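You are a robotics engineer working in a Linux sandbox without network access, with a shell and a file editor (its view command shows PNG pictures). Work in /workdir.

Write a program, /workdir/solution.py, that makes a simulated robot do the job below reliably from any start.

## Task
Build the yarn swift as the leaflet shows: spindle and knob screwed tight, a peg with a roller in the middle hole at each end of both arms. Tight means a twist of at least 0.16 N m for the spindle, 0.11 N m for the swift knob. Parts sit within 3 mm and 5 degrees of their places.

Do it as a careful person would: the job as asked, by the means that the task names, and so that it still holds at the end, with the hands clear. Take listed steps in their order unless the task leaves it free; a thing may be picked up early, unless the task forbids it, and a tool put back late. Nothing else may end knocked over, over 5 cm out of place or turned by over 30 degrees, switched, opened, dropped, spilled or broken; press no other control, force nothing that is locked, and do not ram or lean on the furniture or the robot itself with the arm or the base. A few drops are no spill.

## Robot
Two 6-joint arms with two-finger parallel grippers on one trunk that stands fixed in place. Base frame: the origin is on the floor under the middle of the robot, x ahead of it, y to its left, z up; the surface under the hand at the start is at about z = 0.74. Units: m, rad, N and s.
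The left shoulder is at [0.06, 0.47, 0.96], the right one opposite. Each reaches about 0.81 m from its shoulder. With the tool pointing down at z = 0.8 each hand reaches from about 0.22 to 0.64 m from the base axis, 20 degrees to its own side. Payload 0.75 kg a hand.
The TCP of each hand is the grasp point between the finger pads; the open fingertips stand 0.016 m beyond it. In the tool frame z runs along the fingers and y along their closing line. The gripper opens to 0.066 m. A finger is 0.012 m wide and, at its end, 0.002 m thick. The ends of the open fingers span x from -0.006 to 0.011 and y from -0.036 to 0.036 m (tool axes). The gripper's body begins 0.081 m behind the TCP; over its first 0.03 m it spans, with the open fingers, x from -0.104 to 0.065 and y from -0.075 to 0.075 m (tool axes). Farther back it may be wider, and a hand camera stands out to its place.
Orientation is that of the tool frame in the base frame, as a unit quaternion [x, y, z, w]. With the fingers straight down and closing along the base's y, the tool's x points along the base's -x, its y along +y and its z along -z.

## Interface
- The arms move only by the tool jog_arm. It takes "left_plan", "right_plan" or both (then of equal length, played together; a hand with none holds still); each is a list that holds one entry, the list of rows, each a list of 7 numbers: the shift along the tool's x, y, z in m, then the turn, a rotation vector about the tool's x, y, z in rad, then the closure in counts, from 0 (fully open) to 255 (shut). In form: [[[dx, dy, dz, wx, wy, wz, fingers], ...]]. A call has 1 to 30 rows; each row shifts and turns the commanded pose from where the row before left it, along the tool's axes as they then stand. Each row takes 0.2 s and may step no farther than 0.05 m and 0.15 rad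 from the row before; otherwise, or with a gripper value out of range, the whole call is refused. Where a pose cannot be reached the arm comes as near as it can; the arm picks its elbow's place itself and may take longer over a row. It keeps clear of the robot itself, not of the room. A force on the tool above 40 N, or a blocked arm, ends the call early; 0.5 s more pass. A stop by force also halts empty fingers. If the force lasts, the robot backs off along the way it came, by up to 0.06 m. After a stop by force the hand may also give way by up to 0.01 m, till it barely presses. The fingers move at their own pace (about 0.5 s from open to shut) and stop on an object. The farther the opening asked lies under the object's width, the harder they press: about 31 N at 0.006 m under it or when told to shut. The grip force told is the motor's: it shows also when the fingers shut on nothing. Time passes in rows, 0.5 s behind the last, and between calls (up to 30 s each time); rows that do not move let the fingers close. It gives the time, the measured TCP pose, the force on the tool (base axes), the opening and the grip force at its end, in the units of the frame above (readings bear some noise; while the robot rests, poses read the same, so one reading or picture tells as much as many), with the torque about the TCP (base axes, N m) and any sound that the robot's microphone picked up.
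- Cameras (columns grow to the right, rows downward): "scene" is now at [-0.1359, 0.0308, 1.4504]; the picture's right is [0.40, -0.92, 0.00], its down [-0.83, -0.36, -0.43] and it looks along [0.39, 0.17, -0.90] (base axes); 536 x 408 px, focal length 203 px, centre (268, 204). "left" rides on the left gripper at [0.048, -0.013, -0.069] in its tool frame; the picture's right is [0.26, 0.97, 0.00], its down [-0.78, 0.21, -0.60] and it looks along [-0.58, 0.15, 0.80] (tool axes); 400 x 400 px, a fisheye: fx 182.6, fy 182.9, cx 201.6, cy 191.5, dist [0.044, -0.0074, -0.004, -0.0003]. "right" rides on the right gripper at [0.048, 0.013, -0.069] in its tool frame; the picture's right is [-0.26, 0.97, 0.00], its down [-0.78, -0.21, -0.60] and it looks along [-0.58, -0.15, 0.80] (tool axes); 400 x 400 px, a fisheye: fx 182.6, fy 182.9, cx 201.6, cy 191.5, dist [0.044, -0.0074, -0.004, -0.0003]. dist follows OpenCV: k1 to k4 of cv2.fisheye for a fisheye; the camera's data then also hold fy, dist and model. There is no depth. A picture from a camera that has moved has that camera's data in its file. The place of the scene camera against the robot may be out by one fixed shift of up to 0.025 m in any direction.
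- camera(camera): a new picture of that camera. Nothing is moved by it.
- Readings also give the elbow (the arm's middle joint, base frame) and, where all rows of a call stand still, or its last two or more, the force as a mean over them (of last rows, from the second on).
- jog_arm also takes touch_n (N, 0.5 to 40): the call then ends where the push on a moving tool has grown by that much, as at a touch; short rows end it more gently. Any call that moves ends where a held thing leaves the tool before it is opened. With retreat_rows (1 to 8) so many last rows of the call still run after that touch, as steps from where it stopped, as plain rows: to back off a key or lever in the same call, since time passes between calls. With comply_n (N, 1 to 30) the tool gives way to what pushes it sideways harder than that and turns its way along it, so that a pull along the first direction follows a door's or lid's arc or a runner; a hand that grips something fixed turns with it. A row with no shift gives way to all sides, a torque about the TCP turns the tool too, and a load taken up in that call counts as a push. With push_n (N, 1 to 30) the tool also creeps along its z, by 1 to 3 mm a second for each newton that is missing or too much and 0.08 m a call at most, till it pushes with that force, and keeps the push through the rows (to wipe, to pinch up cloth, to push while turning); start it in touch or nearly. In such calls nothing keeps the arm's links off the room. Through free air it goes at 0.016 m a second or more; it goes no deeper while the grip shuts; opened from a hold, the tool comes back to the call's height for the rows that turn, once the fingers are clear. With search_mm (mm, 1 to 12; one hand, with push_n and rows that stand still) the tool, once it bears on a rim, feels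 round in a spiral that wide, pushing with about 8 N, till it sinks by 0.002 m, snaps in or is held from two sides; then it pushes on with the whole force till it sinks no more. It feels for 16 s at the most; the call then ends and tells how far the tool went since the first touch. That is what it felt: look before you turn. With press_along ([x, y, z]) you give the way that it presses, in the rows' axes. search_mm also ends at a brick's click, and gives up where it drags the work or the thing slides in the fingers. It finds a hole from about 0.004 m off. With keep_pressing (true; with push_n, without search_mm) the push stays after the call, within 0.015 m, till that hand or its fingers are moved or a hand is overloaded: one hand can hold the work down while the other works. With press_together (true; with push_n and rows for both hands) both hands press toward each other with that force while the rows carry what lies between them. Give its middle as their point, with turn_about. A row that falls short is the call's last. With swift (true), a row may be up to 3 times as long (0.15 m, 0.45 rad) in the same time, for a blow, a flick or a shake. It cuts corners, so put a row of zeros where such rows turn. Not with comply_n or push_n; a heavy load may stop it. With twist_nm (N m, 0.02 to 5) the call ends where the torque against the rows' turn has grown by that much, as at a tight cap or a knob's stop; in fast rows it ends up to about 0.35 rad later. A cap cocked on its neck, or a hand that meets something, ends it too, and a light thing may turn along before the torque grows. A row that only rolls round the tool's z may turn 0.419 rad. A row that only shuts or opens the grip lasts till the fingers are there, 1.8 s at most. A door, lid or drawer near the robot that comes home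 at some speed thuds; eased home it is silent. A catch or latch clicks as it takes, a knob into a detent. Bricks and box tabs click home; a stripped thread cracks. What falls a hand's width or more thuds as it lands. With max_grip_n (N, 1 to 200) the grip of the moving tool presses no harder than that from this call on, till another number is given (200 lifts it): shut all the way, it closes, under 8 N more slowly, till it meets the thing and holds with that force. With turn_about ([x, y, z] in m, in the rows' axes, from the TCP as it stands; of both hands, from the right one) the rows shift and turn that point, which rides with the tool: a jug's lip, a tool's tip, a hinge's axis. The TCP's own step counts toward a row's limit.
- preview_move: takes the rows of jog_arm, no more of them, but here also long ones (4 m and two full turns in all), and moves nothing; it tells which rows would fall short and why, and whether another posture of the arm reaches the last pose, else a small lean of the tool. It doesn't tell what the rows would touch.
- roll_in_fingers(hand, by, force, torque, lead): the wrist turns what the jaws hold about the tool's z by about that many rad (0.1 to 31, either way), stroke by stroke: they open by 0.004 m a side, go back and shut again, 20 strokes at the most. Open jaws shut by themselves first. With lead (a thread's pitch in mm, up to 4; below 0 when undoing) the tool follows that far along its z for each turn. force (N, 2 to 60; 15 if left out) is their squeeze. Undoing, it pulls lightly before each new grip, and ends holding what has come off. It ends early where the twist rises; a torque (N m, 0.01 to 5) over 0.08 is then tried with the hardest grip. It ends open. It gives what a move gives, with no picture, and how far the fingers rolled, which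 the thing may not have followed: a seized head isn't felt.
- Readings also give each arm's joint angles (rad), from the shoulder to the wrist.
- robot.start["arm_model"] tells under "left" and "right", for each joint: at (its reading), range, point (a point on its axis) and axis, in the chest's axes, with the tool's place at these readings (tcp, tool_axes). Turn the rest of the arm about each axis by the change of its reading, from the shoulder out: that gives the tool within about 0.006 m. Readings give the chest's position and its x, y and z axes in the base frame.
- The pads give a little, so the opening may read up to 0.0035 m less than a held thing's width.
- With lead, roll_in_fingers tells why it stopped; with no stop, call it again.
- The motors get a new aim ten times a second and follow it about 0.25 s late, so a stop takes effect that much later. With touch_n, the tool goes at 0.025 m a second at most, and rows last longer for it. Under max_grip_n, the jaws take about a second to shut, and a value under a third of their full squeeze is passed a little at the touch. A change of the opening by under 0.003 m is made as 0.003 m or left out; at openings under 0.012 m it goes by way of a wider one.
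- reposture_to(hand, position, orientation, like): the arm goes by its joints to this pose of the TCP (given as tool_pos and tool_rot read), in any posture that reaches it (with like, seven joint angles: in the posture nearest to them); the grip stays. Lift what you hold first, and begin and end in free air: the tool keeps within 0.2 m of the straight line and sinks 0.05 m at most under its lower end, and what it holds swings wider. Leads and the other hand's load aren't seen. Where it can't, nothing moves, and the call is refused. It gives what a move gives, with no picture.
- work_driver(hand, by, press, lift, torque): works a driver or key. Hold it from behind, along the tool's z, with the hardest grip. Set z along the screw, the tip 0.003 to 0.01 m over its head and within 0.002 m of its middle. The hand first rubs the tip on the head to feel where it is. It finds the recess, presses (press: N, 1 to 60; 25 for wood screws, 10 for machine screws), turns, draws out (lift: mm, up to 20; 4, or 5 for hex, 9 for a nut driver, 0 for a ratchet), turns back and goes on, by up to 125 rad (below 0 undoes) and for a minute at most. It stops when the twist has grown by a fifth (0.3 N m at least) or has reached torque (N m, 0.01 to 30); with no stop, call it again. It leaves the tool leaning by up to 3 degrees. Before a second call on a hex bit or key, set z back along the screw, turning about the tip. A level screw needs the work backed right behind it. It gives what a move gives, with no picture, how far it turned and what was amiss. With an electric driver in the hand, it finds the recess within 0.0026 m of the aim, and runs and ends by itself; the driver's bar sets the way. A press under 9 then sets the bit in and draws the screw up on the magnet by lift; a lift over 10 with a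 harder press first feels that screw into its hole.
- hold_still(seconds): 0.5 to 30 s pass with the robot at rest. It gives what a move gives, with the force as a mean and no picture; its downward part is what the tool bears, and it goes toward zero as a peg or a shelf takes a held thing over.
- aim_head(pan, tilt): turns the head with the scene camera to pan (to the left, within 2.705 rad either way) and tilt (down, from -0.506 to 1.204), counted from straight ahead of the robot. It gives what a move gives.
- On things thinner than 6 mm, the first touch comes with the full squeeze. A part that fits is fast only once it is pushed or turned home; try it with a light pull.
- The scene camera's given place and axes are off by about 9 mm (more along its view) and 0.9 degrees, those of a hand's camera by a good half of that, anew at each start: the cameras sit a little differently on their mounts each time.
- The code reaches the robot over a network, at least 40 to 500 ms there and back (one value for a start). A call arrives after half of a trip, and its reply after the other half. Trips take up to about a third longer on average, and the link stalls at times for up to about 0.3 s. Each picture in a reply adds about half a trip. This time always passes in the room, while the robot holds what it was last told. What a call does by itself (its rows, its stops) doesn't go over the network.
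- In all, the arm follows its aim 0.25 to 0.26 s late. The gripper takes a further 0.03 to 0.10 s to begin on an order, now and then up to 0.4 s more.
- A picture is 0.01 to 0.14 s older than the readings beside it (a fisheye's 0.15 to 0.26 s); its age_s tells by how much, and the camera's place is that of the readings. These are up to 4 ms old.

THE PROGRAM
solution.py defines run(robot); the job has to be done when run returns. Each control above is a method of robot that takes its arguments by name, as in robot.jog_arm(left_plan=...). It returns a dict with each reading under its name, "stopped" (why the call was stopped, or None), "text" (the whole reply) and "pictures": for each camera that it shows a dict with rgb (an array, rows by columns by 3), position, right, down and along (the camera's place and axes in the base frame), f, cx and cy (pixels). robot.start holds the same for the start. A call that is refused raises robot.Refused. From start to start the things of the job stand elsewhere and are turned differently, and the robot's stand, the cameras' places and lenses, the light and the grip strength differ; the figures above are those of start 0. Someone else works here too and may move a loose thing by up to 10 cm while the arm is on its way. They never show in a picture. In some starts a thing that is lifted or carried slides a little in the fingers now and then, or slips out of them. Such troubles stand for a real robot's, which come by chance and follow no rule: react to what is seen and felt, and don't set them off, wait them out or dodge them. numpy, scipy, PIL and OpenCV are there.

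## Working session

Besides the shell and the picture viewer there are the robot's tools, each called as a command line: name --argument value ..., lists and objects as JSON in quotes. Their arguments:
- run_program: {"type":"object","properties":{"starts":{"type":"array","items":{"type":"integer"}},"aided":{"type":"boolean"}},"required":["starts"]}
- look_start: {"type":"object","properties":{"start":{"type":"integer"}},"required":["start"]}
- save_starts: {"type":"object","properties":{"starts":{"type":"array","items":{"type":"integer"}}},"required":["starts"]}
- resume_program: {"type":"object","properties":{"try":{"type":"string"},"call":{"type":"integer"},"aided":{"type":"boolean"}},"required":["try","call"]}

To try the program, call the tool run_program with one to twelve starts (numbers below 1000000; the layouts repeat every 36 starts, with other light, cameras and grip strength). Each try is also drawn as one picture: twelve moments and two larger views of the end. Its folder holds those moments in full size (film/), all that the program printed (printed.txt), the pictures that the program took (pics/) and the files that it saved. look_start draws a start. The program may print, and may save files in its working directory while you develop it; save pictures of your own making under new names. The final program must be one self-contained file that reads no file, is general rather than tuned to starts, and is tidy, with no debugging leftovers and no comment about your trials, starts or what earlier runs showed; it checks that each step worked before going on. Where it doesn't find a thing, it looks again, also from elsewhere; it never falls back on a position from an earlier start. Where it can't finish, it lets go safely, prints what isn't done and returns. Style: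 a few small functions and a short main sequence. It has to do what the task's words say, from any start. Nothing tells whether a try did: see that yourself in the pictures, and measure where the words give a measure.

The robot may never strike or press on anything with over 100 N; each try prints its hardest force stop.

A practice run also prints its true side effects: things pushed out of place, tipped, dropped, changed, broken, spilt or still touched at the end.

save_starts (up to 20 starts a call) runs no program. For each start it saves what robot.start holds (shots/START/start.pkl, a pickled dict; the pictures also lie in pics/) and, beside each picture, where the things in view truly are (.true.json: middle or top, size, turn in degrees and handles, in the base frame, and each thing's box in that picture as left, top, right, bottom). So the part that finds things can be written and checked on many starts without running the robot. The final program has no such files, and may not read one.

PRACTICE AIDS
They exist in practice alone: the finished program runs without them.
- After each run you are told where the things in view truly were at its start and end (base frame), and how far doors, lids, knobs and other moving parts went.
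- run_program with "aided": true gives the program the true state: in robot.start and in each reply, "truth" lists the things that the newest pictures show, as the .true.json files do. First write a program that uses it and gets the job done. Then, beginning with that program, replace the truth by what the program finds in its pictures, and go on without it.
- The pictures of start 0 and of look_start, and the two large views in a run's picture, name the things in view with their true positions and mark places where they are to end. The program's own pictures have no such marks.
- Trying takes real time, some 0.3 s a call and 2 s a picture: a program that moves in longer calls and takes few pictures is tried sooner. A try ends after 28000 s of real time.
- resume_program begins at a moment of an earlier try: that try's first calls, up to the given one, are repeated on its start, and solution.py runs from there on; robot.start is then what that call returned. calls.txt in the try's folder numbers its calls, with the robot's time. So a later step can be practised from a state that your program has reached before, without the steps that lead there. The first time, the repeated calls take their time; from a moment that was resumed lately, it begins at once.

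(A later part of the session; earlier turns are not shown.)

```bash
cd /workdir && cat src/e_arm.py src/f_plan.py
```

```text
# ---------------------------------------------------------------- the arms

LOWEST = np.array([-3.0, -1.78, .36, -1.9, .12, -2.95])
HIGHEST = np.array([3.0, 1.20, 2.75, 1.9, 2.15, 2.95])
LAG = np.array([4.5, 0, 7, 3, 3, 5]) * 1e-3  # rad by which friction keeps each joint short of its aim
LIFT_LAG = np.array([0, .024, 0, 0, 0, 0])  # and so much more for each metre of reach
RUN_UP = np.array([24, 40, 30, 24, 26, 32]) * 1e-3  # rad that bring each joint to a steady slide
STIFFNESS = np.array([170, 200, 220, 30, 80, 30])  # N m / rad
WOBBLE = spread(1.2, 1.2, .8, .25, .25, .6)  # the part of the tool's error that changes from pose to pose
WIDE, EMPTY = .066, .004


def shoulder(side):
    return np.array([.06, .47 * side, .96])


def forward(side, joints):
    """The tool's pose, and its step for a turn of each joint."""
    links = ((0, 0, 0), (.0595, 0, .3), (0, 0, .3), (0, 0, 0), (0, 0, 0), (0, 0, .1998))
    T, axes, pivots = frame(shoulder(side)), [], []
    for angle, axis, link in zip(np.moveaxis(joints, -1, 0), (-side * Z, Y, Y, -side * Z, Y, -side * Z), links):
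        T = T @ turned(axis, angle)
        axes.append(T[..., :3, :3] @ axis)
        pivots.append(T[..., :3, 3])
        T = T @ frame(link)
    return T, np.moveaxis(np.concatenate([np.cross(axes, T[..., :3, 3] - np.array(pivots)), axes], -1), 0, -1)


def backward(side, T, elbow=0.):
    """The joint angles for a pose of the tool, drawn in as far as it takes to keep the elbow bent by so much."""
    x, y, z = np.moveaxis(T[..., :3, 3] - .1998 * T[..., :3, 2] - shoulder(side), -1, 0)
    upper, crook = np.hypot(.0595, .3), np.arctan2(.0595, .3)
    bend = np.arccos(np.clip((x * x + y * y + z * z - upper ** 2 - .09) / (.6 * upper), -1, 1)).clip(elbow - crook)
    swing = np.arctan2(y, x)
    lean = np.arctan2(np.hypot(x, y), z) - np.arctan2(.3 * np.sin(bend), upper + .3 * np.cos(bend))
    M = np.moveaxis(turned(Y, -lean - bend) @ turned(Z, -swing) @ T, (-2, -1), (0, 1))
    return np.stack([-side * swing, lean - crook, bend + crook, -side * np.arctan2(M[1, 2], M[0, 2]),
                     np.arccos(np.clip(M[2, 2], -1, 1)), -side * np.arctan2(M[2, 1], -M[2, 0])], -1)


def leeway(joints):
    """How far the nearest joint is from its limit."""
    return np.minimum(joints - LOWEST, HIGHEST - joints).min(-1)


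class Arm(Node):
    """One arm with its camera. Its pose is the true one: the reading plus the estimated errors.

    These are the wobble (6), the joints' offsets (6) and sag (3), and the shoulder's shift (3).
    """

    def __init__(self, world, robot, name):
        super().__init__(world, None, np.zeros(18), np.r_[WOBBLE, .02, .015, .015, .05, .03, .03, [.02] * 3, [.005] * 3])
        self.robot, self.name, self.side = robot, name, 1 if name == "left" else -1
        self.take_in(robot.start)
        self.aim, self.closure, self.push, self.looked_at = self.reading, 0, 0, self.joints
        self.aim_known, self.sag, self.lead = False, np.array([0, -.007, -.011, 0, 0, 0]), np.zeros(6)
        picture = robot.start["pictures"][name]
        axes = Rotation.from_matrix(np.array([picture[key] for key in ("right", "down", "along")]).T).as_matrix()
        mount = inv(self.reading) @ frame(picture["position"], axes)
        self.camera = Node(world, self, mount, spread(4, 4, 5, .3, .3, .3))
        self.table_colour = np.array([130., 148, 162])
        world.arms.append(self)

    def errors(self, joints):
        steps = forward(self.side, joints)[1]
        same = np.broadcast_to(np.eye(6), steps.shape)
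        return np.concatenate([same, steps, (steps * steps[..., 2:3, :])[..., [1, 2, 4]], same[..., :3]], -1)

    @property
    def load(self):
        return next((part for part in self.world.parts if part.parent is self), None)

    @property
    def other(self):
        return next(arm for arm in self.world.arms if arm is not self)

    @property
    def pose(self):
        return nudge(self.reading, self.effect @ self.local)

    def corrected(self, local, step):
        return local + step

    def lever(self):
        lever = np.zeros((6, len(self.world.cov)))
        lever[:, self.block] = about(self.pose[:3, 3]) @ self.effect
        return lever

    def pose_at(self, joints):
        return nudge(forward(self.side, joints)[0], self.errors(joints) @ self.local)

    def joints_for(self, pose, elbow=0.):
        """The joint readings at which the tool truly has this pose, whether or not the joints go so far."""
        joints = backward(self.side, pose, elbow)
        for _ in range(2):
            joints = backward(self.side, nudge(pose, -self.errors(joints) @ self.local), elbow)
        return joints

    def take_in(self, reply):
        turn = Rotation.from_quat(reply[self.name + "_tool_rot"]).as_matrix()
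        self.reading = frame(reply[self.name + "_tool_pos"], turn)
        self.joints = backward(self.side, self.reading)
        self.effect = self.errors(self.joints)
        self.opening = reply[self.name + "_grip_width"]
        self.force, self.twist = np.array(reply[self.name + "_contact_force"]), reply[self.name + "_ft_torque"][2]
        return reply

    def send(self, aims):
        """Commands these poses, a row each, and keeps track of where the robot is aiming."""
        for first in range(0, len(aims), 30):
            poses = [self.aim, *aims[first:first + 30]]
            rows = [[*gap(np.eye(4), inv(a) @ b).tolist(), self.closure] for a, b in zip(poses, poses[1:])]
            reply = self.take_in(self.robot.jog_arm(**{self.name + "_plan": [rows]}))
            self.aim = poses[-1]
            if reply["stopped"] or "out of reach" in reply["text"] or norm(gap(self.aim, self.reading)[:3]) > .07:
                self.aim, self.aim_known = self.reading, False
                raise Trouble(reply["stopped"] or "the hand fell short of its aim")
            if self.load and self.opening < EMPTY:
                raise Trouble(f"the {self.load.kind} has slipped out")

    def regain_aim(self):
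        """Tells the robot, in free air, to aim just where it is thought to."""
        if not self.aim_known:
            joints = self.joints.clip(LOWEST + .15, HIGHEST - .1)
            pose = forward(self.side, joints)[0]
            try:
                self.take_in(self.robot.reposture_to(
                    hand=self.name, position=pose[:3, 3].tolist(), like=np.insert(joints, 2, 0).tolist(),
                    orientation=Rotation.from_matrix(pose[:3, :3]).as_quat().tolist()))
            except self.robot.Refused as refusal:
                raise Trouble(refusal) from None
            self.aim, self.aim_known = pose, True

    def run(self, way, push=0., trust=0.):
        """Goes through these joint angles, aiming off by what sag, friction and a downward push will take.

        Trust is the share of the remaining miss that is put down to sag.
        """
        aims, levers = [self.aim], -forward(self.side, way)[1][:, 2]
        for row, (last, joints, lever) in enumerate(zip([self.joints, *way], way, levers), 1):
            bent = lever * np.interp(row, (0, 3 if push else 1), (self.push, push)) / STIFFNESS
            self.lead = np.clip(self.lead + 2 * (joints - last), -LAG - 2 * LIFT_LAG * lever, LAG)
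            self.lead[1] *= push <= 0
            aim = np.clip(joints + self.sag + self.lead + bent, LOWEST, HIGHEST)
            aims += list(between(aims[-1], forward(self.side, aim)[0], .048))
        self.push = push
        self.send(aims[1:])
        self.sag += trust * np.clip(way[-1] - self.joints, -.02, .02)

    def line(self, pose, pace=.02, trust=0.):
        """Moves straight to a pose, by at most pace a row."""
        self.run(self.joints_for(between(self.pose, pose, pace)), trust=trust)

    def approach(self, pose, trust):
        """Comes down on a pose in free air, always in the same way, and learns from what is amiss."""
        joints, above = self.joints_for(raised(pose, [0, .005]))
        run_up = RUN_UP * np.where([0, 0, 1, 0, 1, 0], np.sign(above - joints), [1, -1, 0, -1, 0, 1])
        self.run(joints + np.outer([1, 1, .8, .6, .45, .3, .15, 0], run_up), trust=trust)
        say('approach', mm(gap(pose, self.pose)))  #dev

    def grip(self, opening):
        before, self.closure = self.closure, int(np.clip(round(255 * (1 - opening / WIDE)), 0, 255))
        if self.closure != before:
            self.send([self.aim])

    def steady_twist(self):
        return np.mean([self.twist] + [self.robot.hold_still(seconds=.5)[self.name + "_ft_torque"][2] for _ in range(3)])

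    def picture(self):
        """Takes a picture and scales its colours to those of the table."""
        kept = np.exp(-.02 - norm(self.joints - self.looked_at) / .8)
        wobble, cov = slice(self.block.start, self.block.start + 6), self.world.cov
        self.local, self.looked_at = self.local * np.r_[[kept] * 6, [1] * 12], self.joints
        cov[wobble] *= kept
        cov[:, wobble] *= kept
        cov[wobble, wobble] += np.diag((1 - kept ** 2) * WOBBLE ** 2 + spread(0, 0, 0, .1, .1, .4) ** 2)
        hands = [Fixture(arm, fingers(arm.opening) + knuckles(arm.opening) + [PALM] * (arm is not self)) for arm in self.world.arms]
        view = View(self.robot.camera(camera=self.name)["pictures"][self.name], self.camera, hands)
        pixels = np.mgrid[10:400:12, 10:300:12].reshape(2, -1).T
        x, y, _ = view.on_plane(pixels, TABLE).T
        bare = view.inside(pixels) & (.2 < x) & (x < .65) & (-.35 < y) & (y < .85)
        colours = view.sample(pixels[None])[0]
        bare &= cast(view, pixels, [PLATE, *hands, *self.world.known()])[1] < 0
        bare &= resemblance(colours, self.table_colour, .08, 1.5) > .5
        if bare.sum() > 20:
            self.table_colour = np.median(colours[bare], 0)
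        view.image, view.white = view.image / self.table_colour.astype(np.float32), view.white / self.table_colour
        return view

    def find_camera(self):
        """Finds how the camera sits on the hand from the outlines of the fingers."""
        for opening in (WIDE, .04, .02):
            self.grip(opening)
            view = self.picture()
            view.hands = [Fixture(self, knuckles(self.opening) + [box((-60, 20), (-99, 99), (-70, -42), "finger", step=999)])]
            self.world.fit(view, [Fixture(self, fingers(self.opening))], needed=.25)
        self.grip(WIDE)


# ---------------------------------------------------------------- room to move

CELL, CORNER, GRID = 2 * MM, np.array([-.1, -.9]), (1050, 550)
DOWN = turned(Y, np.pi)


def cells(points):
    return ((points[..., :2] - CORNER) / CELL).round().astype(int).clip(0, np.array(GRID[::-1]) - 1)


def disc(radius):
    return cv2.getStructuringElement(cv2.MORPH_ELLIPSE, (2 * round(radius / CELL) + 1,) * 2)


def heights_of(bodies):
    """A map of how high these bodies stand."""
    heights = np.full(GRID, TABLE, np.float32)
    solids = [apply(body.pose, solid.corners) for body in bodies for solid in body.solids]
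    for corners in sorted(solids, key=lambda corners: corners[:, 2].max()):
        cv2.fillConvexPoly(heights, cv2.convexHull(cells(corners).astype(np.int32)), corners[:, 2].max())
    return heights


class Relief:
    """The heights of all that stands in the way of a hand."""

    def __init__(self, world, but=(), more=()):
        self.widened = {0: np.maximum(world.backdrop, heights_of([PLATE, MOUNTS, *world.known(but), *more]))}

    def room(self, points, margin):
        """How far the lowest of these points is above all that stands within the margin."""
        if margin not in self.widened:
            self.widened[margin] = cv2.dilate(self.widened[0], disc(margin))
        column, row = np.moveaxis(cells(points), -1, 0)
        return (points[..., 2] - self.widened[margin][row, column]).min(-1)

    def bare_under(self, body, poses, margin):
        """Whether the table is free under a body in each of these poses."""
        points = apply(poses, lattice(body.low, body.high, .02))
        return self.room(points * (1, 1, 0) + (TABLE + MM) * Z, margin) > 0


def lattice(low, high, spacing):
    counts = np.ceil(np.subtract(high, low) / spacing).astype(int) + 1
    return np.array(list(itertools.product(*map(np.linspace, low, high, counts))))


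def finger_points(opening):
    ends = np.array([solid.corners for solid in fingers(opening)]).reshape(2, 2, 2, 2, 3)
    along, across = np.array([0, .06, .13, .2, .3, .42, .55, .7, .85, 1, 1.15]), np.linspace(0, 1, 5)
    return np.einsum("ai,bj,faybk->fyijk", [1 - along, along], [1 - across, across], ends).reshape(-1, 3)


HOUSING = np.vstack([lattice((-104, -75, -81), (65, 75, -81), 22), lattice((-104, -75, -150), (65, 75, -115), 45),
                     lattice((35, -28, -66), (62, 28, -66), 28), lattice((-45, -45, -240), (45, 45, -190), 45)]) * MM


def way_to(arm, goal, obstacles=()):
    """Joint angles that take the hand up, over all that is in the way, and down to a pose; none if it is blocked."""
    load, start = arm.load, arm.pose
    relief = Relief(arm.world, load.family() if load else (), obstacles)
    points = np.vstack([HOUSING, finger_points(arm.opening)[::4]])
    if load:
        points = np.vstack([points, apply(load.local, lattice(load.low, load.high, .03))])
    elbow = np.clip(min(arm.joints[2], arm.joints_for(goal)[2]), LOWEST[2], .7)
    unsure = any(part.missing for part in arm.world.parts)
    for level, bow in itertools.product(np.arange(.9 if unsure else .78, 1.1, .02), (0, -.06, .06, -.12)):
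        tops = [raised(pose, max(0, level - pose[2, 3])) for pose in (start, goal)]
        first, last = arm.joints_for(np.array(tops), elbow).clip(LOWEST, HIGHEST)
        middle = backward(arm.side, frame(bow * X) @ forward(arm.side, (first + last) / 2)[0], elbow)
        share = np.linspace(0, 1, int(max(abs(last - first).max() / .12, norm(gap(*tops)[:3]) / .03)) + 2)[:, None]
        across = (first + share * (last - first) + share * (1 - share) * (4 * middle - 2 * (first + last))).clip(LOWEST, HIGHEST)
        if relief.room(apply(arm.pose_at(across), points), .02).min() > .018:
            up, down = (arm.joints_for(between(*ends, .025), elbow) for ends in ((start, tops[0]), (tops[1], goal)))
            return np.vstack([up, across[1:], down]).clip(LOWEST, HIGHEST)
    return []


def travel(arm, goal):
    if not len(way := way_to(arm, goal)):
        raise Trouble("no free way for the hand")
    arm.run(way)


# ---------------------------------------------------------------- choosing grasps

# Where the pads take a part (along its length, and height), how far the fingertips go beyond, and its width there.
HOLDS = {kind: np.array(hold) * MM for kind, hold in {
    **dict.fromkeys(BARS, (33, 10, 5, 28)), SPINDLE: (0, 26, 6, 28), SLEEVE: (0, 10, 6, 26), THRUST: (0, 5, 4, 44),
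    WASHER: (0, 5, 4, 26), KNOB: (0, 9, 6, 34), PEG: (0, 58, 7, 10), ROLLER: (0, 49, 9, 32),
    RACK: (-33, 18, 8, 60)}.items()}
TIP = np.array([3.5, 0, 16.9]) * MM
PITCHES = np.array([0, *[sign * angle for angle in (10, 20, 28, 35, 45, 55, 65, 78, 90, 102, 115, 125, 135, 150, 165)
                         for sign in (1, -1)], 180]) * DEG
NEVER = 1e3


def twins(part, pose):
    """The poses in which the part looks and fits the same."""
    if part.kind in OBLONG:
        return pose @ turned(Z, [0, np.pi] if part.kind in BARS else [0])
    level = np.arctan2(pose[2, 1], pose[2, 0]) if abs(pose[2, 2]) < .7 else 0
    poses = pose @ turned(Z, level + np.arange(24) * 15 * DEG)
    return poses if part.kind in (SPINDLE, KNOB) else np.vstack([poses, poses @ raised(DOWN, part.high[2])])


def tool_on(part, poses, pitch):
    """The tool's poses for holding a part, drawn back so that the fingertips clear the table."""
    along, height, bite, width = HOLDS[part.kind]
    tools = poses @ frame((along, 0, height)) @ turned(Y, pitch) @ DOWN @ frame(bite * Z - TIP)
    tips = np.vstack([solid.corners[:4] for solid in fingers(width + 10 * MM)])
    low = (TABLE + MM - apply(tools, tips)[..., 2].min(-1)) / np.maximum(-tools[..., 2, 2], .1)
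    return tools @ frame(np.multiply.outer(low.clip(0, bite), -Z))


def strain(arm, tools, opening, relief):
    """How awkward these poses of the tool are: tilted, near a joint's limit or close to things."""
    cost, some = np.full(tools.shape[:-2], NEVER), tools[..., 2, 2] < -.3
    some[some] = leeway(backward(arm.side, tools[some])) > -.1
    if some.any():
        joints = arm.joints_for(tools[some])
        lifted = arm.joints_for(raised(tools[some], .09))
        free = np.min([leeway(joints), (joints[:, 2] - LOWEST[2]) / 2.5, (lifted[:, 2] - LOWEST[2]) / 2 + .04], 0)
        cost[some] = (2 * np.arccos(-tools[some, 2, 2].clip(-1, 1)) ** 2 + .03 * joints[:, 5] ** 2
                      + np.interp(free, (.02, .07, .3), (5, 1, 0), left=NEVER))
    tips = finger_points(opening)
    for points, beside, below, price in ((tips, 0, -3, NEVER), (HOUSING, 4, 0, NEVER), (tips, 2, 0, 4), (HOUSING, 10, 4, 4),
                                         (tips, 6, 0, .6), (HOUSING, 20, 12, .6), (tips, 10, 0, .3)):
        some = cost < NEVER
        cost[some] += price * (relief.room(apply(tools[some], points), beside * MM) < below * MM)
    return cost


def holds(part, pose, relief):
    """The strain of holding a part in this pose, for each arm, pitch of the fingers and twin pose."""
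    tools = tool_on(part, twins(part, pose), PITCHES[:, None])
    end_on = np.interp(PITCHES / DEG, (-20, 10), (0, .5))[:, None] * (part.kind in (PEG, ROLLER))  # as the camera sees it
    return np.array([strain(arm, tools, HOLDS[part.kind][3] + 14 * MM, relief) + end_on for arm in part.world.arms])


def resting(part, spot, yaw=0., lying=False):
    """The pose of a part that stands or lies on the table with its middle over this spot."""
    pose = turned(Z, yaw) @ turned(Y, (98 if part.kind == SPINDLE else 90) * DEG * lying)
    corners = apply(pose, np.vstack([solid.corners for solid in part.solids]))
    return frame([*(spot[:2] - apply(pose, (part.low + part.high) / 2)[:2]), TABLE - corners[:, 2].min()]) @ pose


def free_places(part, relief, middle, count, yaw=0., lying=False):
    """Poses of a part on bare table, well apart, near this middle and if possible with room around."""
    spots = lattice((.24, -.45), (.58, .85), .012)
    poses = frame(np.c_[spots, np.zeros(len(spots))]) @ resting(part, np.zeros(2), yaw, lying)
    cost, found = norm((spots - middle[:2]) * [.6, 1], axis=1), []
    for margin, price in ((.01, NEVER), (.02, .06), (.035, .04)):
        cost[cost < NEVER] += price * ~relief.bare_under(part, poses[cost < NEVER], margin)
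    while len(found) < count and cost.min() < NEVER:
        found.append(poses[cost.argmin()])
        cost[norm(spots - spots[cost.argmin()], axis=1) < .06] = NEVER
    return found


def stopovers(part, relief):
    """Poses on the table in which a part could be set down and taken anew."""
    stands = part.kind not in (SPINDLE, PEG)
    lies = part.kind not in OBLONG and (part.pose[2, 2] < .7 or not stands)
    stops = []
    for middle in np.array([(.32, 0), (.36, .45), (.36, -.25)]):
        stops += free_places(part, relief, middle, stands * (4 if middle[1] else 7))
        for yaw in np.arange(8 if lies or part.kind in OBLONG else 0) * np.pi / 4:
            stops += free_places(part, relief, middle, 2, yaw, lies)
    return stops


def route(part, goal, without=()):
    """The easiest way to bring a part to a goal, if need be setting it down to change hand or grasp.

    Gives the strain and the first leg: the arm, the tool's pose on the part and where to set it down (None: the goal).
    """
    world = part.world
    relief = Relief(world, but=[*part.family(), *without])
    first, last = holds(part, part.pose, relief), holds(part, goal, relief).min(2)
    first += world.random.random(first.shape) * max(part.mishaps - 1, 0)  # what keeps failing is tried another way
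    stops = [None] + (stopovers(part, relief) if (first.min(2) + last).min() > 2 else [])
    ends = [last] + [holds(part, stop, relief).min(2) + .7 for stop in stops[1:]]
    ends = np.array(ends)
    onward = np.r_[0, [NEVER] * (len(ends) - 1)]
    for _ in range(2):
        onward = np.minimum(onward, ((ends[:, None] + ends).min((2, 3)) + onward).min(1))
    total = first + (ends + onward[:, None, None])[..., None]
    stop, arm, pitch, twin = np.unravel_index(total.argmin(), total.shape)
    grasp = inv(part.pose) @ tool_on(part, twins(part, part.pose)[twin], PITCHES[pitch])
    say('route', part.kind, total.min(), 'stop', stop, world.arms[arm].name, 'pitch', PITCHES[pitch] / DEG)  #dev
    return total.min(), world.arms[arm], grasp, stops[stop]
```

```bash
cd /workdir && cat src/h_skills.py
```

```text
# ---------------------------------------------------------------- looking around

# Places of the hand (x, y and yaw in degrees) from which the cameras see all of the table.
POSTS = [(.34, .82, 0), (.48, .8, 90), (.5, .58, 90), (.58, .6, 0), (.33, .47, 0), (.48, .4, -90), (.55, .2, 0),
         (.43, .17, -90), (.32, .12, 0), (.32, -.05, 0), (.32, -.28, 0), (.45, -.33, 90), (.55, -.14, 0), (.42, -.12, 90)]
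FAR_POSTS = [(.72, .7, -60), (.7, .15, -60), (.72, -.3, 20)]


def facing(arm, point, yaw=0., tilt=0.):
    """A pose with the fingers down, tilted away from the shoulder."""
    away = heading(point - shoulder(arm.side))
    return frame(point) @ turned(Z, away) @ turned(Y, -tilt * DEG) @ turned(Z, yaw * DEG - away) @ DOWN


def park(arm):
    rest = facing(arm, np.array([.38, .12 + .48 * arm.side, .97]))
    if norm(gap(arm.pose, rest)[:3]) > .05:
        travel(arm, rest)


def go(arm, pose):
    """Clears the other hand away and moves this one to a pose in free air."""
    park(arm.other)
    travel(arm, pose)
    arm.regain_aim()


def look_from(world, x, y, yaw, needed=.7):
    """Seeks the missing parts from high over a place, or from as near to it as a hand comes."""
    arm = world.arms[int(y < 0)]
    away = np.array([max(x, .3), y, .96]) - shoulder(arm.side)
    poses = np.array([facing(arm, shoulder(arm.side) + unit(away) * reach, yaw, np.interp(reach, (.52, .72), (0, 45)))
                      for reach in min(norm(away), .7) - np.arange(0, .2, .02)])
    go(arm, poses[np.argmax(Relief(world).room(apply(poses, np.vstack([HOUSING, TIP])), .03) > .02)])
    arm.grip(WIDE)
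    view = arm.picture()
    world.follow(view)
    spot_missing(view, world, needed)
    tell_feet_apart(view, world)
    return view


def find_missing(world):
    """Looks for missing parts where they last were, then all over the table, each round from other places."""
    for needed, shift in ((.7, (-.02, .03, 25)), (.62, (.03, -.04, -25)), (.55, (-.05, 0, 50))):
        last_seen = [(*part.centre[:2], yaw) for yaw in (0, 80) for part in world.known() if part.missing]
        for post in last_seen[:4] + POSTS[::-1] + FAR_POSTS:
            missing = [part.kind for part in world.parts if part.missing]
            if not missing:
                return
            say('MISSING', missing)  #dev
            look_from(world, *np.add(post, shift), needed)
    raise DeadEnd(f"the {missing[0]} is not to be found")


# ---------------------------------------------------------------- handling a part

GRIPPED = spread(.8, .3, .6, .2, .5, .3)  # how far a part may shift as the fingers shut on it
IN_FINGERS = spread(.25, .03, .25, .05, .25, .05)  # and then between two looks
IN_SEAT = spread(.5, .5, 1.5, 1, 1, 1)
PLAY = {BASE: 1.5 * ON_TABLE, RACK: 2 * ON_TABLE, FOOT: spread(.1, .1, 0, 0, 0, .7),
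        PALE: spread(.1, .1, 0, .4, .4, 3), RED: spread(.1, .1, 0, .2, .2, .7)}
ENGAGED = {FOOT: 18, ROLLER: 40}  # mm past its entry from which a part slides home by itself, if not 8
RETRIES = np.array([(0, 0), (1.5, 0), (-1.5, 0), (0, 1.5), (0, -1.5)]) * MM  # shifts across the tool


class Seat:
    """Where a part belongs on another one, or on the table; entry is the height in mm at which they first meet."""

    def __init__(self, parent, local, entry=0.):
        self.parent, self.local, self.entry = parent, local, entry * MM

    pose = Node.pose

    def over(self, pose, height):
        """A pose drawn back along the seat's axis."""
        return frame(height * (self.pose[:3, 2] if self.parent else Z)) @ pose

    def miss(self, part):
        """The step from the nearest of the part's right poses to its actual one."""
        return min((gap(twin, part.pose) for twin in twins(part, self.pose)), key=norm)

    def has(self, part):
        miss = self.miss(part)
        near = norm(miss[:3] / (3, 3, 5)) < (1 if self.parent else 5) * MM and norm(miss[3:5]) < 6 * DEG
        return near and part.parent is self.parent and not part.missing

    def receive(self, arm, tool):
        """Lowers the held part until the tool has this pose, feeling around where it catches.

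        Tells if it is in, or so far in that it slides home by itself.
        """
        roller, height, stirs = arm.load.kind == ROLLER, height_over(arm, tool), 0
        guided = max(self.entry - ENGAGED.get(arm.load.kind, 8) * MM, 2.5 * MM) if self.parent else np.inf
        while height > 1.2 * MM:
            step = min(9 * MM, height + MM)
            arm.line(self.over(tool, height - step), .003)
            before, height = height, height_over(arm, tool)
            say('sink', 0, height / MM, mm(gap(self.over(tool, height), arm.pose)), arm.force)  #dev
            while before - height < .45 * step:
                if height < guided or stirs == 3:
                    return height < guided
                stirs += 1
                stir(arm, self.over(tool, height + MM), (3 + 2 * stirs if roller else 1.5 + stirs) * MM)
                before, height = height, height_over(arm, tool)
                say('sink', stirs, height / MM, mm(gap(self.over(tool, height), arm.pose)), arm.force)  #dev
        arm.run(arm.joints_for(np.array([tool] * 3)), 4 if self.parent and not roller else 1)
        return True

    def expect(self, part):
        """Notes where a part should come to rest once it is let go."""
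        pose = part.pose @ raised(DOWN, part.high[2]) if part.pose[2, 2] < -.7 else part.pose
        if self.parent:
            upright = turn_onto(pose[:3, 2], self.pose[:3, 2]) @ pose[:3, :3]
            part.put(self.parent, frame(self.pose[:3, 3], upright), IN_SEAT + abs(self.miss(part)[2]) * np.eye(6)[2] / 2)
        elif pose[2, 2] < .7:
            part.put(None, resting(part, part.centre, heading(pose[:3, 2]), True), spread(5, 5, .3, .5, .5, 5), part.centre)
        else:
            part.put(None, resting(part, part.centre, heading(pose[:3, 0])), ON_TABLE)


def height_over(arm, tool):
    return apply(arm.pose, TIP)[2] - apply(tool, TIP)[2]


def stir(arm, tool, radius):
    """Circles and twists about a pose while pushing down lightly."""
    turns = np.arange(1, 25) * np.pi / 4
    steps = np.c_[np.cos(turns), np.sin(turns), np.zeros((24, 3)), 8 * np.sin(turns * .6)]
    arm.run(arm.joints_for(nudge(tool, steps * radius * np.sin(turns / 6)[:, None])), 4)


def top_of(part):
    return max(apply(member.pose, solid.corners)[:, 2].max() for member in part.family() for solid in member.solids)


def unsettle(part, scale=1.):
    """Allows for the shifts that a touch brings about in all that is joined to this part."""
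    for member in part.lineage()[-1].family():
        if member.kind in PLAY:
            member.loosen(scale * PLAY[member.kind])


def sees(arm, part, scale):
    """Looks whether a part is where it is thought to be; a larger shift is believed only if it fits clearly better."""
    world, view, held = arm.world, arm.picture(), part.parent in arm.world.arms
    doubt = IN_FINGERS if held else IN_SEAT * (not part.built_in) if part.parent or part.pose[2, 2] < .7 else ON_TABLE
    witnesses = [other for other in part.lineage() if other is part or other.kind == RACK]
    before, fits = world.memory(), []
    for more, belief in zip((0, 8, 25) if held else (0, 4, 10), (1, .72, .65)):
        world.recall(before)
        part.loosen((scale + more) * doubt, TIP if held else None)
        if more and isinstance(part.parent, Part):
            unsettle(part, more / 4)
        found = max([other.found for other in world.follow(view) if other in witnesses], default=0)
        fits.append((found * belief, world.memory()))
        if found > (.65 if held else .5):
            break
    merit, memory = max(fits, key=lambda fit: fit[0])
    if merit != fits[0][0] or merit < .35: say('NOT SEEN' if merit < .35 else 'SHIFTED', part.kind, part.shown, [round(float(f[0]), 2) for f in fits])  #dev
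    world.recall(memory if merit > .35 else fits[0][1])
    return merit > .35


def lose(part):
    """Gives a part up for lost, and with it the block that it stood in."""
    root = part.lineage()[-1]
    for member in root.family() if root.kind == RACK else [part]:
        member.missing = root.parent is None
    part.mishaps += 1
    raise Trouble(f"the {part.kind} is not where it was thought to be")


def see(arm, part, scale):
    if not sees(arm, part, scale):
        lose(part)


def see_from_both_sides(arm, part):
    above = arm.pose
    for side in (1, -1):
        arm.line(above @ frame((.01, side * .045, 0)))
        sees(arm, part, 0)
    arm.line(above)


def watch(arm, part):
    """Looks from the side at what the other hand holds, whose own camera hardly sees it tip in the fingers."""
    world, holder = arm.world, arm.other.pose
    corners = apply(holder, np.vstack([HOUSING, TIP])) / MM + 30 * np.array([X, Y, -X, -Y])[:, None]
    hand = Body([Solid(np.vstack(corners), "finger", step=999)], np.eye(4))
    posts, cost = [], []
    for distance, swing, tilt in itertools.product((.18, .21, .24, .28), (0, -.35, .35, -.7, .7), (20, 35, 50)):
        sight = rot((heading(part.centre - shoulder(arm.side)) + swing) * Z) @ X
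        posts.append(facing(arm, part.centre - distance * sight + .11 * Z, heading(sight) / DEG, tilt))
        cost.append(10 * distance - 3 * abs(sight @ holder[:3, 1]))
    cost = np.array(cost) + strain(arm, np.array(posts), WIDE, Relief(world, more=[hand]))
    for best in np.argsort(cost)[:8]:
        if cost[best] < 4 and not arm.load and len(way := way_to(arm, posts[best], [hand])):
            arm.grip(WIDE)
            arm.run(way)
            before = world.memory()
            if not sees(arm, part, 12):
                world.recall(before)
            say('WATCHED', cost[best], [int(x) for x in np.unravel_index(best, (4, 5, 3))], part.shown, part.found, mm(gap(before[1][world.nodes.index(part)]['local'], part.local)))  #dev
            return arm.run(way[::-1])


def reach_for(arm, part, grasp):
    """Brings the open fingers down around a part."""
    over = min(top_of(part) - apply(part.pose @ grasp, TIP)[2], .035) + .012
    arm.grip(HOLDS[part.kind][3] + 16 * MM)
    go(arm, raised(part.pose @ grasp, over + .04))
    see(arm, part, 0)
    for trust in (1, .5):
        arm.approach(raised(part.pose @ grasp, over), trust)
    see(arm, part, .3)
    part.handled = True
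    for height in (.009, .004, 0):
        arm.line(raised(part.pose @ grasp, height), .005, .5 if height else 0)
        miss = apply(arm.pose, TIP) - apply(part.pose @ grasp, TIP)
        say('at grasp', miss / MM)  #dev
        if miss[2] > height + 5 * MM:
            part.mishaps += 1
            raise Trouble(f"the fingers have met something beside the {part.kind}")


def squared(part, tool):
    """The pose of a part once the shutting pads have centred it and turned its long axis their way."""
    along, height = HOLDS[part.kind][:2]
    across, axis = tool[:3, 1], part.pose[:3, 0 if along else 2]
    held = min(apply(part.pose, np.array([(along, 0, height), (-along, 0, height)])), key=lambda point: norm(point - tool[:3, 3]))
    turn = turn_onto(axis, unit(axis - axis @ across * across))
    return frame(held - (held - tool[:3, 3]) @ across * across, turn) @ frame(-held) @ part.pose


def take(arm, part, grasp):
    """Grips a part and lifts it clear."""
    reach_for(arm, part, grasp)
    arm.grip(0)
    say('GRIP', part.kind, arm.opening / MM)  #dev
    unsettle(part)
    if abs(arm.opening + 1.5 * MM - HOLDS[part.kind][3]) > 4 * MM:
        lose(part)
    part.put(arm, squared(part, arm.pose), GRIPPED, TIP)
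    arm.line(raised(arm.pose, .035), .005)
    sees(arm, part, 0)


def line_up(arm, part, seat, twin, shift):
    """Holds the part just over its seat; gives the tool's pose with the part in place."""
    for attempt in range(7):
        if seat.parent and attempt > 1:
            unsettle(seat.parent, .25)
        (see if seat.parent else sees)(arm, part, 1)
        if seat.parent and seat.parent.lineage()[-1].missing:
            raise Trouble("the swift is not where it was")
        tool = seat.pose @ twin @ inv(part.local)
        aside = shift @ [np.cross(tool[:3, 1], -Z), tool[:3, 1]]
        tool, miss = frame(aside) @ tool, apply(inv(seat.pose), (part.pose @ inv(twin))[:3, 3] - aside)
        say('LINE UP', miss / MM, gap(seat.pose, part.pose @ inv(twin))[3:] / DEG)  #dev
        if attempt > 1 and norm(miss[:2]) < (.5 + .12 * attempt) * MM or attempt and not seat.parent:
            break
        arm.approach(seat.over(tool, seat.entry + (.004 if attempt else .012)), 1 / min(attempt + 1, 3))
    return tool


def let_go(arm, part, seat):
    """Opens the fingers, draws the hand up and sees where the part has come to rest."""
    arm.line(arm.pose)
    seat.expect(part)
    unsettle(part)
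    arm.grip(arm.opening + 14 * MM)
    arm.line(raised(arm.pose, .055), .01)
    see(arm, part, 0)


def placings(part, seat, relief):
    """The strain of putting a held part on its seat, for each twin pose."""
    tools = twins(part, seat.pose) @ inv(part.local)
    return strain(part.parent, raised(tools, 0 if seat.parent else .005), part.parent.opening + 12 * MM, relief)


def put_down(arm, part, seat):
    """Takes the held part to its seat and lowers it, each time a little elsewhere until it goes in."""
    cost = placings(part, seat, Relief(arm.world, but=part.family()))
    if cost.min() >= NEVER:
        raise Trouble(f"the {part.kind} cannot be put in place as it is held")
    twin = inv(seat.pose) @ twins(part, seat.pose)[cost.argmin()]
    go(arm, seat.over(seat.pose @ twin @ inv(part.local), seat.entry + .035))
    for shift in RETRIES:
        if seat.parent and part.kind in (SPINDLE, PEG, ROLLER):
            sees(arm, part, 1)
            watch(arm.other, part)
        if seat.parent and part.kind == ROLLER:  # from straight above, it hides its peg
            seat.parent.loosen(spread(0, 0, 0, .7, .7, 0))
            see_from_both_sides(arm, seat.parent)
        if seat.receive(arm, line_up(arm, part, seat, twin, shift)):
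            let_go(arm, part, seat)
            say('PLACED', part.kind, mm(seat.miss(part)))  #dev
            return
        say('RETRY', part.kind)  #dev
        arm.line(seat.over(arm.pose, seat.entry + .025 - seat.miss(part)[2]), .005)
        part.loosen(GRIPPED * (1, 1, 1, 1, 6, 1), TIP)
        unsettle(seat.parent)
    raise Trouble(f"the {part.kind} does not go in")


def easiest(places, cost):
    if not places:
        raise DeadEnd("there is no room on the table")
    return Seat(None, min(places, key=cost))


def set_aside(arm):
    """Puts what a hand holds on the table, wherever that is easiest."""
    part, relief = arm.load, Relief(arm.world, but=arm.load.family())
    put_down(arm, part, easiest(stopovers(part, relief), lambda place: placings(part, Seat(None, place), relief).min()))


def back_off(world):
    """After a mishap, lifts the hands clear and gives up for lost what they no longer hold."""
    for arm in world.arms:
        if arm.load:
            arm.take_in(arm.robot.hold_still(seconds=1))
        if (part := arm.load) and arm.opening < EMPTY:
            part.put(None, resting(part, part.centre, heading(part.pose[:3, 0])), ON_TABLE)
            part.missing = True
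        if not arm.load and arm.closure == 255:
            arm.grip(arm.opening + 12 * MM)
        if arm.pose[2, 3] < .94:
            arm.run(arm.joints_for(raised(arm.pose, [.01, .02, .03, .04])).clip(LOWEST + .15, HIGHEST))
        arm.regain_aim()
    unsettle(world.all(BASE)[0])


def persist(world, attempt, times=8):
    """Repeats an attempt until it tells that its work is done, backing off after each mishap."""
    trouble = None
    for _ in range(times):
        try:
            if trouble:
                back_off(world)
            trouble = None
            if attempt():
                return
        except Trouble as mishap:
            trouble = mishap
            say('TROUBLE', trouble)  #dev
    raise DeadEnd(trouble or "it does not come out right")


def make_way(part, goal):
    """Moves aside as little as it takes for a hand to get at a part."""
    world = part.world
    block = world.all(RACK)[0].family() * (part.lineage()[-1].kind != RACK)
    small = [other for other in world.known(but=[part]) if other.parent is None and other.kind not in OBLONG]
    for others in (small, block, small + block):
        cost, arm, grasp, _ = route(part, goal, without=others)
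        if cost < NEVER:
            break
    else:
        raise DeadEnd(f"no hand can get the {part.kind} to its place")
    points = apply(part.pose @ grasp, np.vstack([HOUSING, finger_points(WIDE)]))
    hand = Body([Solid(points[points[:, 2] < TABLE + .11] / MM, "finger", step=999)], np.eye(4))
    for other in others:
        if other.parent is None and Relief(world, but=world.known(but=other.family())).room(points, .01) < 4 * MM:
            relief = Relief(world, but=other.family(), more=[hand])
            first = holds(other, other.pose, Relief(world, but=other.family())).min(2)
            say('MAKE WAY', other.kind)  #dev
            bring(other, easiest(stopovers(other, relief), lambda place: (first + holds(other, place, relief).min(2)).min()))


def bring(part, seat):
    """Gets a part to its seat, from wherever it is, and the peg block back if that had to make way."""
    world, part.seat, goals = part.world, seat, []
    block, homes = world.all(RACK)[0], []

    def attempt():
        if part.parent not in world.arms:
            find_missing(world)
            if seat.has(part):
                return True
            cost, arm, grasp, stop = route(part, seat.pose)
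            if cost >= NEVER:
                homes.append(Seat(None, block.pose))
                return make_way(part, seat.pose)
            goals[:] = [seat if stop is None else Seat(None, stop)] * 3
            take(arm, part, grasp)
        if goals:
            put_down(part.parent, part, goals.pop())
        else:
            set_aside(part.parent)
        return seat.has(part)

    persist(world, attempt, 12)
    if homes and part is not block:
        bring(block, homes[0])
    checkpoint(world, 'done ' + part.kind)  #dev
```

```bash
cd /workdir && cat src/i_work.py src/j_main.py
```

```text
# ---------------------------------------------------------------- screwing, pressing and turning

SWING = 2.6  # rad that the wrist turns to either side


def stroke(arm, part, level, push, idle, goal, step):
    """Grips a screw part anew and turns it clockwise until the twist beyond the idle one reaches the goal.

    Gives the highest such twist that was felt steadily, and adds the readings of free running to idle.
    """
    def tools(angles):
        point = np.r_[part.pose[:2, 3], part.parent.pose[2, 3] + level]
        return frame(point) @ turned(Z, heading(point - shoulder(arm.side)) + angles) @ DOWN @ frame(-TIP)

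    if norm(apply(arm.pose, TIP) - apply(tools(0), TIP)) > .01:
        go(arm, raised(tools(SWING), .1))
        arm.grip(HOLDS[part.kind][3] + 16 * MM)
        see(arm, part, 0)
    else:
        arm.run(arm.joints_for(raised(tools(np.arange(SWING, arm.joints[5] - .14, -.14)[::-1]), .003)))
    arm.approach(raised(tools(SWING), .02), .5)
    see(arm, part, .3)
    arm.approach(tools(SWING), .5)
    arm.grip(0)
    angle, best, heavy = SWING, 0., 0.
    while angle > step - SWING and best < goal and heavy < 1.2:
        arm.run(arm.joints_for(tools(angle - step * np.array([1, 2, 3]) / 3)), push)
        angle, twist = angle - step, arm.twist - np.median(idle)
        if twist > .07:
            twist = arm.steady_twist() - np.median(idle)
        if twist > .06:
            best, heavy, step = max(best, twist), heavy + step, .1
            say('twist', angle, twist, arm.force, (apply(arm.pose, TIP)[2] - TABLE) / MM)  #dev
        elif not heavy:
            idle.append(arm.twist)
    say('STROKE', part.kind, part.local[2, 3] / MM, 'turned', SWING - angle, 'idle', np.median(idle), 'best', best, arm.force, (apply(arm.pose, TIP)[2] - TABLE) / MM, arm.opening / MM)  #dev
    arm.line(arm.pose)
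    arm.grip(HOLDS[part.kind][3] + 16 * MM)
    unsettle(part)
    return best


def screw_tight(arm, part, home, level, push, needed):
    """Screws a part down to its home height until two strokes have felt more than the needed twist."""
    idle, twists = [.04], []

    def attempt():
        goal, left = needed + max(.065 - .01 * len(twists), .01), part.local[2, 3] - home * MM
        twists.append(stroke(arm, part, level * MM, push, idle, goal, .1 if twists else .25 if left < 2 * MM else .42))
        if twists[-1] < .1:
            twists.clear()
            part.local = raised(part.local, -np.clip(left, 0, .8 * MM))
        return sum(twist > goal for twist in twists) > 1 and part.local[2, 3] < (home + 2) * MM

    persist(arm.world, attempt, 20)
    arm.line(raised(arm.pose, top_of(part) + .02 - apply(arm.pose, TIP)[2]), .01)
    part.build_in(home * MM)
    see(arm, part, .3)
    checkpoint(arm.world, 'tight ' + part.kind)  #dev


class Hole(Seat):
    """A peg's tight hole in one of the swift's arms, which dips under a push."""

    def __init__(self, bar, x):
        super().__init__(bar, at(4, 0, x), 16)

    def has(self, peg):
        """Whether the peg stands in the hole, deep or not."""
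        miss = self.miss(peg)
        return peg.parent is self.parent and not peg.missing and norm(miss[:2]) < 4 * MM and norm(miss[3:5]) < 12 * DEG

    def bear_down(self, arm, tool, most, wiggle, beyond):
        """Pushes harder and harder toward this pose of the tool, going along with the dip; tells if the peg went in."""
        hub, mouth = apply(self.parent.pose, .01 * Z), apply(self.pose, .01 * Z)
        axis, turns = unit(np.cross(Z, mouth - hub)), np.arange(1, 13) * np.pi / 4
        leans = frame(R=rot(np.c_[np.cos(turns), np.sin(turns), 0 * turns] * np.sin(turns / 3)[:, None] * wiggle * DEG))

        def dipped(degrees, height, lean=np.eye(4)):
            return frame(hub) @ turned(axis, degrees * DEG) @ frame(mouth - hub) @ lean @ frame(-mouth) @ raised(tool, height)

        proud = height_over(arm, tool)
        arm.run(arm.joints_for(dipped(np.linspace(1, 4.5, 6), proud)))
        for push in np.arange(2, most + 1, 1.5):
            dip = 5 + .15 * push
            arm.run(arm.joints_for(dipped(dip, height_over(arm, dipped(dip, 0)), leans)), push)
            proud = height_over(arm, dipped(dip, 0))
            say('press', push, proud / MM, arm.force, near_truth(self.pose[:3, 3]))  #dev
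            if proud < -beyond or push > 6 and proud > 14.5 * MM:
                break
        arm.run(arm.joints_for(dipped(np.linspace(dip - 1, .5, 6), proud)))
        return proud < 14.5 * MM

    def receive(self, arm, tool):
        arm.line(raised(tool, 11 * MM), .003)
        return self.bear_down(arm, tool, most=14, wiggle=3, beyond=4 * MM)

    def expect(self, peg):
        peg.put(self.parent, raised(self.pose, MM), spread(.2, .2, 3, 1.5, 1.5, 0))


def press(peg, hole):
    """Pushes a peg, which the grip could not get all the way in, on with the shut fingertips."""
    world, top = peg.world, apply(hole.pose, peg.high * Z)
    ways = [(arm, facing(arm, top, heading(top - shoulder(arm.side)) / DEG, tilt) @ frame(-TIP - X * min(tilt / 2, 4) * MM))
            for arm in world.arms for tilt in (0, 8, 16, 24, 32, 40)]
    relief = Relief(world, but=[peg])
    arm, tool = min(ways, key=lambda way: strain(way[0], raised(way[1], [.05]), 0, relief) + norm(way[0].pose[:3, 3] - top))

    def over_top(height):
        return frame(apply(peg.pose, peg.high * Z) - top + height * Z) @ tool

    go(arm, over_top(.035))
    arm.grip(WIDE)
    see_from_both_sides(arm, peg)
    say('PRESSED', mm(hole.miss(peg)), near_truth(top))  #dev
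    if hole.miss(peg)[2] < 2.2 * MM or not hole.has(peg):
        return hole.has(peg)
    peg.mishaps += 1
    arm.grip(0)
    for trust in (1, .5):
        arm.approach(over_top(.025), trust)
    see(arm, peg, .3)
    arm.approach(over_top(.004), .5)
    arm.line(over_top(-.002), .002)
    hole.bear_down(arm, over_top(-hole.miss(peg)[2]), most=21.5, wiggle=.7, beyond=peg.mishaps * MM)
    arm.line(raised(tool, .045), .006)
    arm.grip(.03)
    hole.expect(peg)
    unsettle(peg)
    see(arm, peg, 0)
    return False


def turn_arms(arm, pale, yaw):
    """Turns the swift's arms, one of them between the open fingers, to this heading on the base."""
    def attempt():
        angle = wrap(yaw - heading(pale.local[:3, 0]))
        if abs(angle) < 3 * DEG:
            return True
        hub = frame(pale.pose[:3, 3]) @ turned(Z, heading(pale.pose[:3, 0]))
        cages = turned(Z, np.arange(4) * np.pi / 2)[:, None] @ frame((.075, 0, .011)) @ turned(Z, [0, np.pi]) @ DOWN @ frame(-TIP)
        arcs = hub @ turned(Z, angle * np.sin(np.linspace(0, np.pi / 2, int(abs(angle) / .06) + 4))) @ np.vstack(cages)[:, None]
        relief = Relief(arm.world)
        arc = arcs[np.argmin(strain(arm, arcs[:, 0], .045, relief) + strain(arm, raised(arcs, .1), .045, relief).max(1))]
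        grasp = inv(pale.pose) @ arc[0]
        bar = pale if abs(grasp[0, 3]) > abs(grasp[1, 3]) else arm.world.all(RED)[0]
        go(arm, raised(arc[0], .05))
        arm.grip(.05)
        see(arm, bar, 0)
        arm.approach(raised(pale.pose @ grasp, .02), 1)
        arm.line(pale.pose @ grasp, .005)
        arm.grip(.031)
        pale.local = pale.local @ turned(Z, angle)
        arm.run(arm.joints_for(arc))
        arm.grip(.05)
        arm.line(raised(arm.pose, .05), .01)
        unsettle(pale)
        see(arm, bar, 0)
        say('TURNED', heading(pale.local[:3, 0]) / DEG)  #dev

    persist(arm.world, attempt)


# ---------------------------------------------------------------- the place for the swift

def at(z, yaw=0, x=0):
    return frame((x * MM, 0, z * MM)) @ turned(Z, yaw * DEG)


def choose_site(base, foot):
    """A pose for the base where the arms can turn, both hands reach one end, and little has to be moved."""
    world = base.world
    small = [part for part in world.parts if part.kind not in OBLONG and part.parent is None]
    spots = lattice((.39, .04, TABLE), (.5, .34, TABLE), .01)
    sites = frame(spots)[:, None] @ turned(Z, np.arange(-200, -20, 7.5) * DEG)
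    fixed, everything = Relief(world, but=[base, foot, *small, *world.all(SPINDLE)]), Relief(world, but=[base, *small])
    sweep = np.vstack(apply(turned(Z, np.arange(120) * 3 * DEG), lattice((.06, 0, .06), (.196, 0, .06), .02)))
    cost = 2. * ~everything.bare_under(base, sites, .02)
    for margin, price in ((.008, NEVER), (.016, 1), (.03, .3)):
        cost += price * ((fixed.room(spots[:, None] + sweep, margin) < 0)[:, None] | ~fixed.bare_under(base, sites, margin)
                         | ~fixed.bare_under(foot, sites @ at(0, 90), margin))
    offsets = abs(apply(inv(sites), np.array([part.centre for part in small]))[..., :2])
    cost += .4 * ((offsets.max(-1) < .19) & (offsets.min(-1) < .055)).sum(-1)
    for point, side, reach in ((.15 * X, -1, .55), (0 * X, 1, .5)):
        cost += 12 * (norm((apply(sites, point[None]) - shoulder(side))[..., 0, :2], axis=-1) - reach).clip(0)
    say('SITE', cost.min(), mm(gap(np.eye(4), np.vstack(sites)[cost.argmin()])))  #dev
    if cost.min() >= NEVER:
        raise DeadEnd("there is no room for the swift")
    return np.vstack(sites)[cost.argmin()]


def built_before(part, site):
    """The pose that a loose part will have in the swift, and the relief once all that comes before it is in place."""
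    places = [(BASE, at(0)), (FOOT, at(0, 90)), (SPINDLE, at(7)), (SLEEVE, at(36)), (THRUST, at(56)), (PALE, at(64)),
              (RED, at(64, 90)), (WASHER, at(84)), (KNOB, at(101))]
    places += [(kind, at(z, yaw) @ at(0, 0, 150)) for kind, z in ((PEG, 68), (ROLLER, 84)) for yaw in (90, 180, 270, 0)]
    bodies = [Body(SHAPES[kind], site @ local) for kind, local in places]
    turn = max(number for number, (kind, _) in enumerate(places) if kind == part.kind)
    return bodies[turn].pose, Relief(part.world, but=[part], more=bodies[:turn])


def lay_ready(part, site, in_the_way=False):
    """Moves a part to where it will be easy to fetch, unless it is that already and not in the way."""
    goal, then = built_before(part, site)
    first, last = holds(part, part.pose, Relief(part.world, but=[part])).min(2), holds(part, goal, then).min(2)
    staying = (holds(part, part.pose, then).min(2) + last).min() + NEVER * in_the_way
    if staying < 3:
        return
    places, best = stopovers(part, then), (staying, None)
    for place in places:
        there = holds(part, place, then).min(2)
        best = min(best, (min((first + there).min(), 5) / 2 + min((there + last).min(), 9 + there.min()), place), key=lambda way: way[0])
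    say('ASIDE', part.kind, staying, len(places), best[0])  #dev
    if best[1] is not None:
        bring(part, Seat(None, best[1]))
    elif in_the_way:
        raise DeadEnd(f"there is no room to put the {part.kind} aside")


def clear_site(world, site):
    """Moves aside the parts that lie where the stand will be."""
    for part in world.parts[::-1]:
        if part.kind not in (BASE, PALE, RED, RACK) and part.parent is None:
            ground = CORNER + CELL * np.argwhere(heights_of([part]).T > TABLE + MM)
            x, y = abs((ground - site[:2, 3]) @ site[:2, :2]).T
            covered = (x < .145) & (y < .029) | (part.kind != FOOT) & ((y < .145) & (x < .029) | (np.hypot(x, y) < .075))
            if covered.any():
                lay_ready(part, site, in_the_way=True)


# ---------------------------------------------------------------- the job

def stack(part, seat):
    bring(part, seat)
    part.build_in(seat.local[2, 3])


def survey(world):
    """find the parts"""
    posts = list(POSTS)

    def attempt():
        while posts:
            map_table(look_from(world, *posts.pop(0)), world)
        find_missing(world)
        return True

    for arm in world.arms:
        arm.regain_aim()
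        arm.find_camera()
    persist(world, attempt)
    world.table = world.backdrop < TABLE + MM
    block = world.all(RACK)[0]
    if sum(peg.local[0, 3] for peg in world.all(PEG)) < 0:
        block.turn_round()


def lay_cross(world):
    """lay the cross foot on the base"""
    base, foot = world.all(BASE) + world.all(FOOT)
    site = choose_site(base, foot)
    clear_site(world, site)
    bring(base, Seat(None, site))
    if base.pose[:3, 0] @ site[:3, 0] < 0:
        base.turn_round()
    stack(foot, Seat(base, at(0, 90), 20))


def fit_spindle(world):
    """screw in the spindle"""
    base, spindle = world.all(BASE) + world.all(SPINDLE)
    bring(spindle, Seat(base, at(7), 10))
    screw_tight(world.arms[0], spindle, home=2, level=25, push=6, needed=.16)


def stack_arms(world):
    """put on the sleeve, the washers and the arms"""
    base, sleeve, thrust, pale, red, washer = (world.all(kind)[0] for kind in (BASE, SLEEVE, THRUST, PALE, RED, WASHER))
    stack(sleeve, Seat(base, at(36), 70))
    stack(thrust, Seat(base, at(56), 50))
    for part in [washer, *world.all(KNOB), *world.all(ROLLER)]:
        lay_ready(part, base.pose)
    stack(pale, Seat(base, at(64), 42))
    if pale.local[0, 0] < 0:
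        pale.turn_round()
    stack(red, Seat(pale, at(0, 90), 42))
    stack(washer, Seat(base, at(84), 22))


def fit_knob(world):
    """screw on the knob"""
    base, knob = world.all(BASE) + world.all(KNOB)
    bring(knob, Seat(base, at(101), 5))
    screw_tight(world.arms[0], knob, home=94, level=99, push=3, needed=.11)


def fit_pegs(world):
    """press in the pegs"""
    pale, red = world.all(PALE) + world.all(RED)
    for quarter, peg in enumerate(sorted(world.all(PEG), key=lambda peg: norm(peg.centre - pale.centre))):
        turn_arms(world.arms[0], pale, -quarter * np.pi / 2)
        holes = [Hole(bar, x) for bar in (pale, red) for x in (-150, 150)]
        hole = max(holes, key=lambda hole: (inv(pale.parent.pose) @ hole.pose)[0, 3])
        persist(world, lambda: bring(peg, hole) or press(peg, hole), 4)


def fit_rollers(world):
    """put the rollers on the pegs"""
    pale, rollers = world.all(PALE)[0], world.all(ROLLER)
    for quarter in (3, 2, 1, 0):
        turn_arms(world.arms[0], pale, -quarter * np.pi / 2)
        peg = max(world.all(PEG), key=lambda peg: (inv(pale.parent.pose) @ peg.pose)[0, 3])
        seat = Seat(peg, at(20 - peg.local[2, 3] / MM), 69)
        roller = min(rollers, key=lambda roller: holds(roller, roller.pose, Relief(world, but=[roller])).min())
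        bring(roller, seat)
        rollers.remove(roller)
    turn_arms(world.arms[0], pale, 0)


def stand_clear(world):
    """set down whatever is still held and take the hands away"""
    def attempt():
        for arm in world.arms:
            if arm.load:
                set_aside(arm)
            park(arm)
        return True

    persist(world, attempt, 3)


STEPS = [survey, lay_cross, fit_spindle, stack_arms, fit_knob, fit_pegs, fit_rollers]


def run(robot):
    world, undone = World(), list(STEPS)
    for name in ("left", "right"):
        Arm(world, robot, name)
    try:
        try:
            while undone:
                undone[0](world)
                del undone[0]
        finally:
            stand_clear(world)
    except (Trouble, DeadEnd, robot.Refused) as reason:
        print(f"Stopped: {reason}. Not done:", "; ".join(step.__doc__ for step in undone or [stand_clear]))
```

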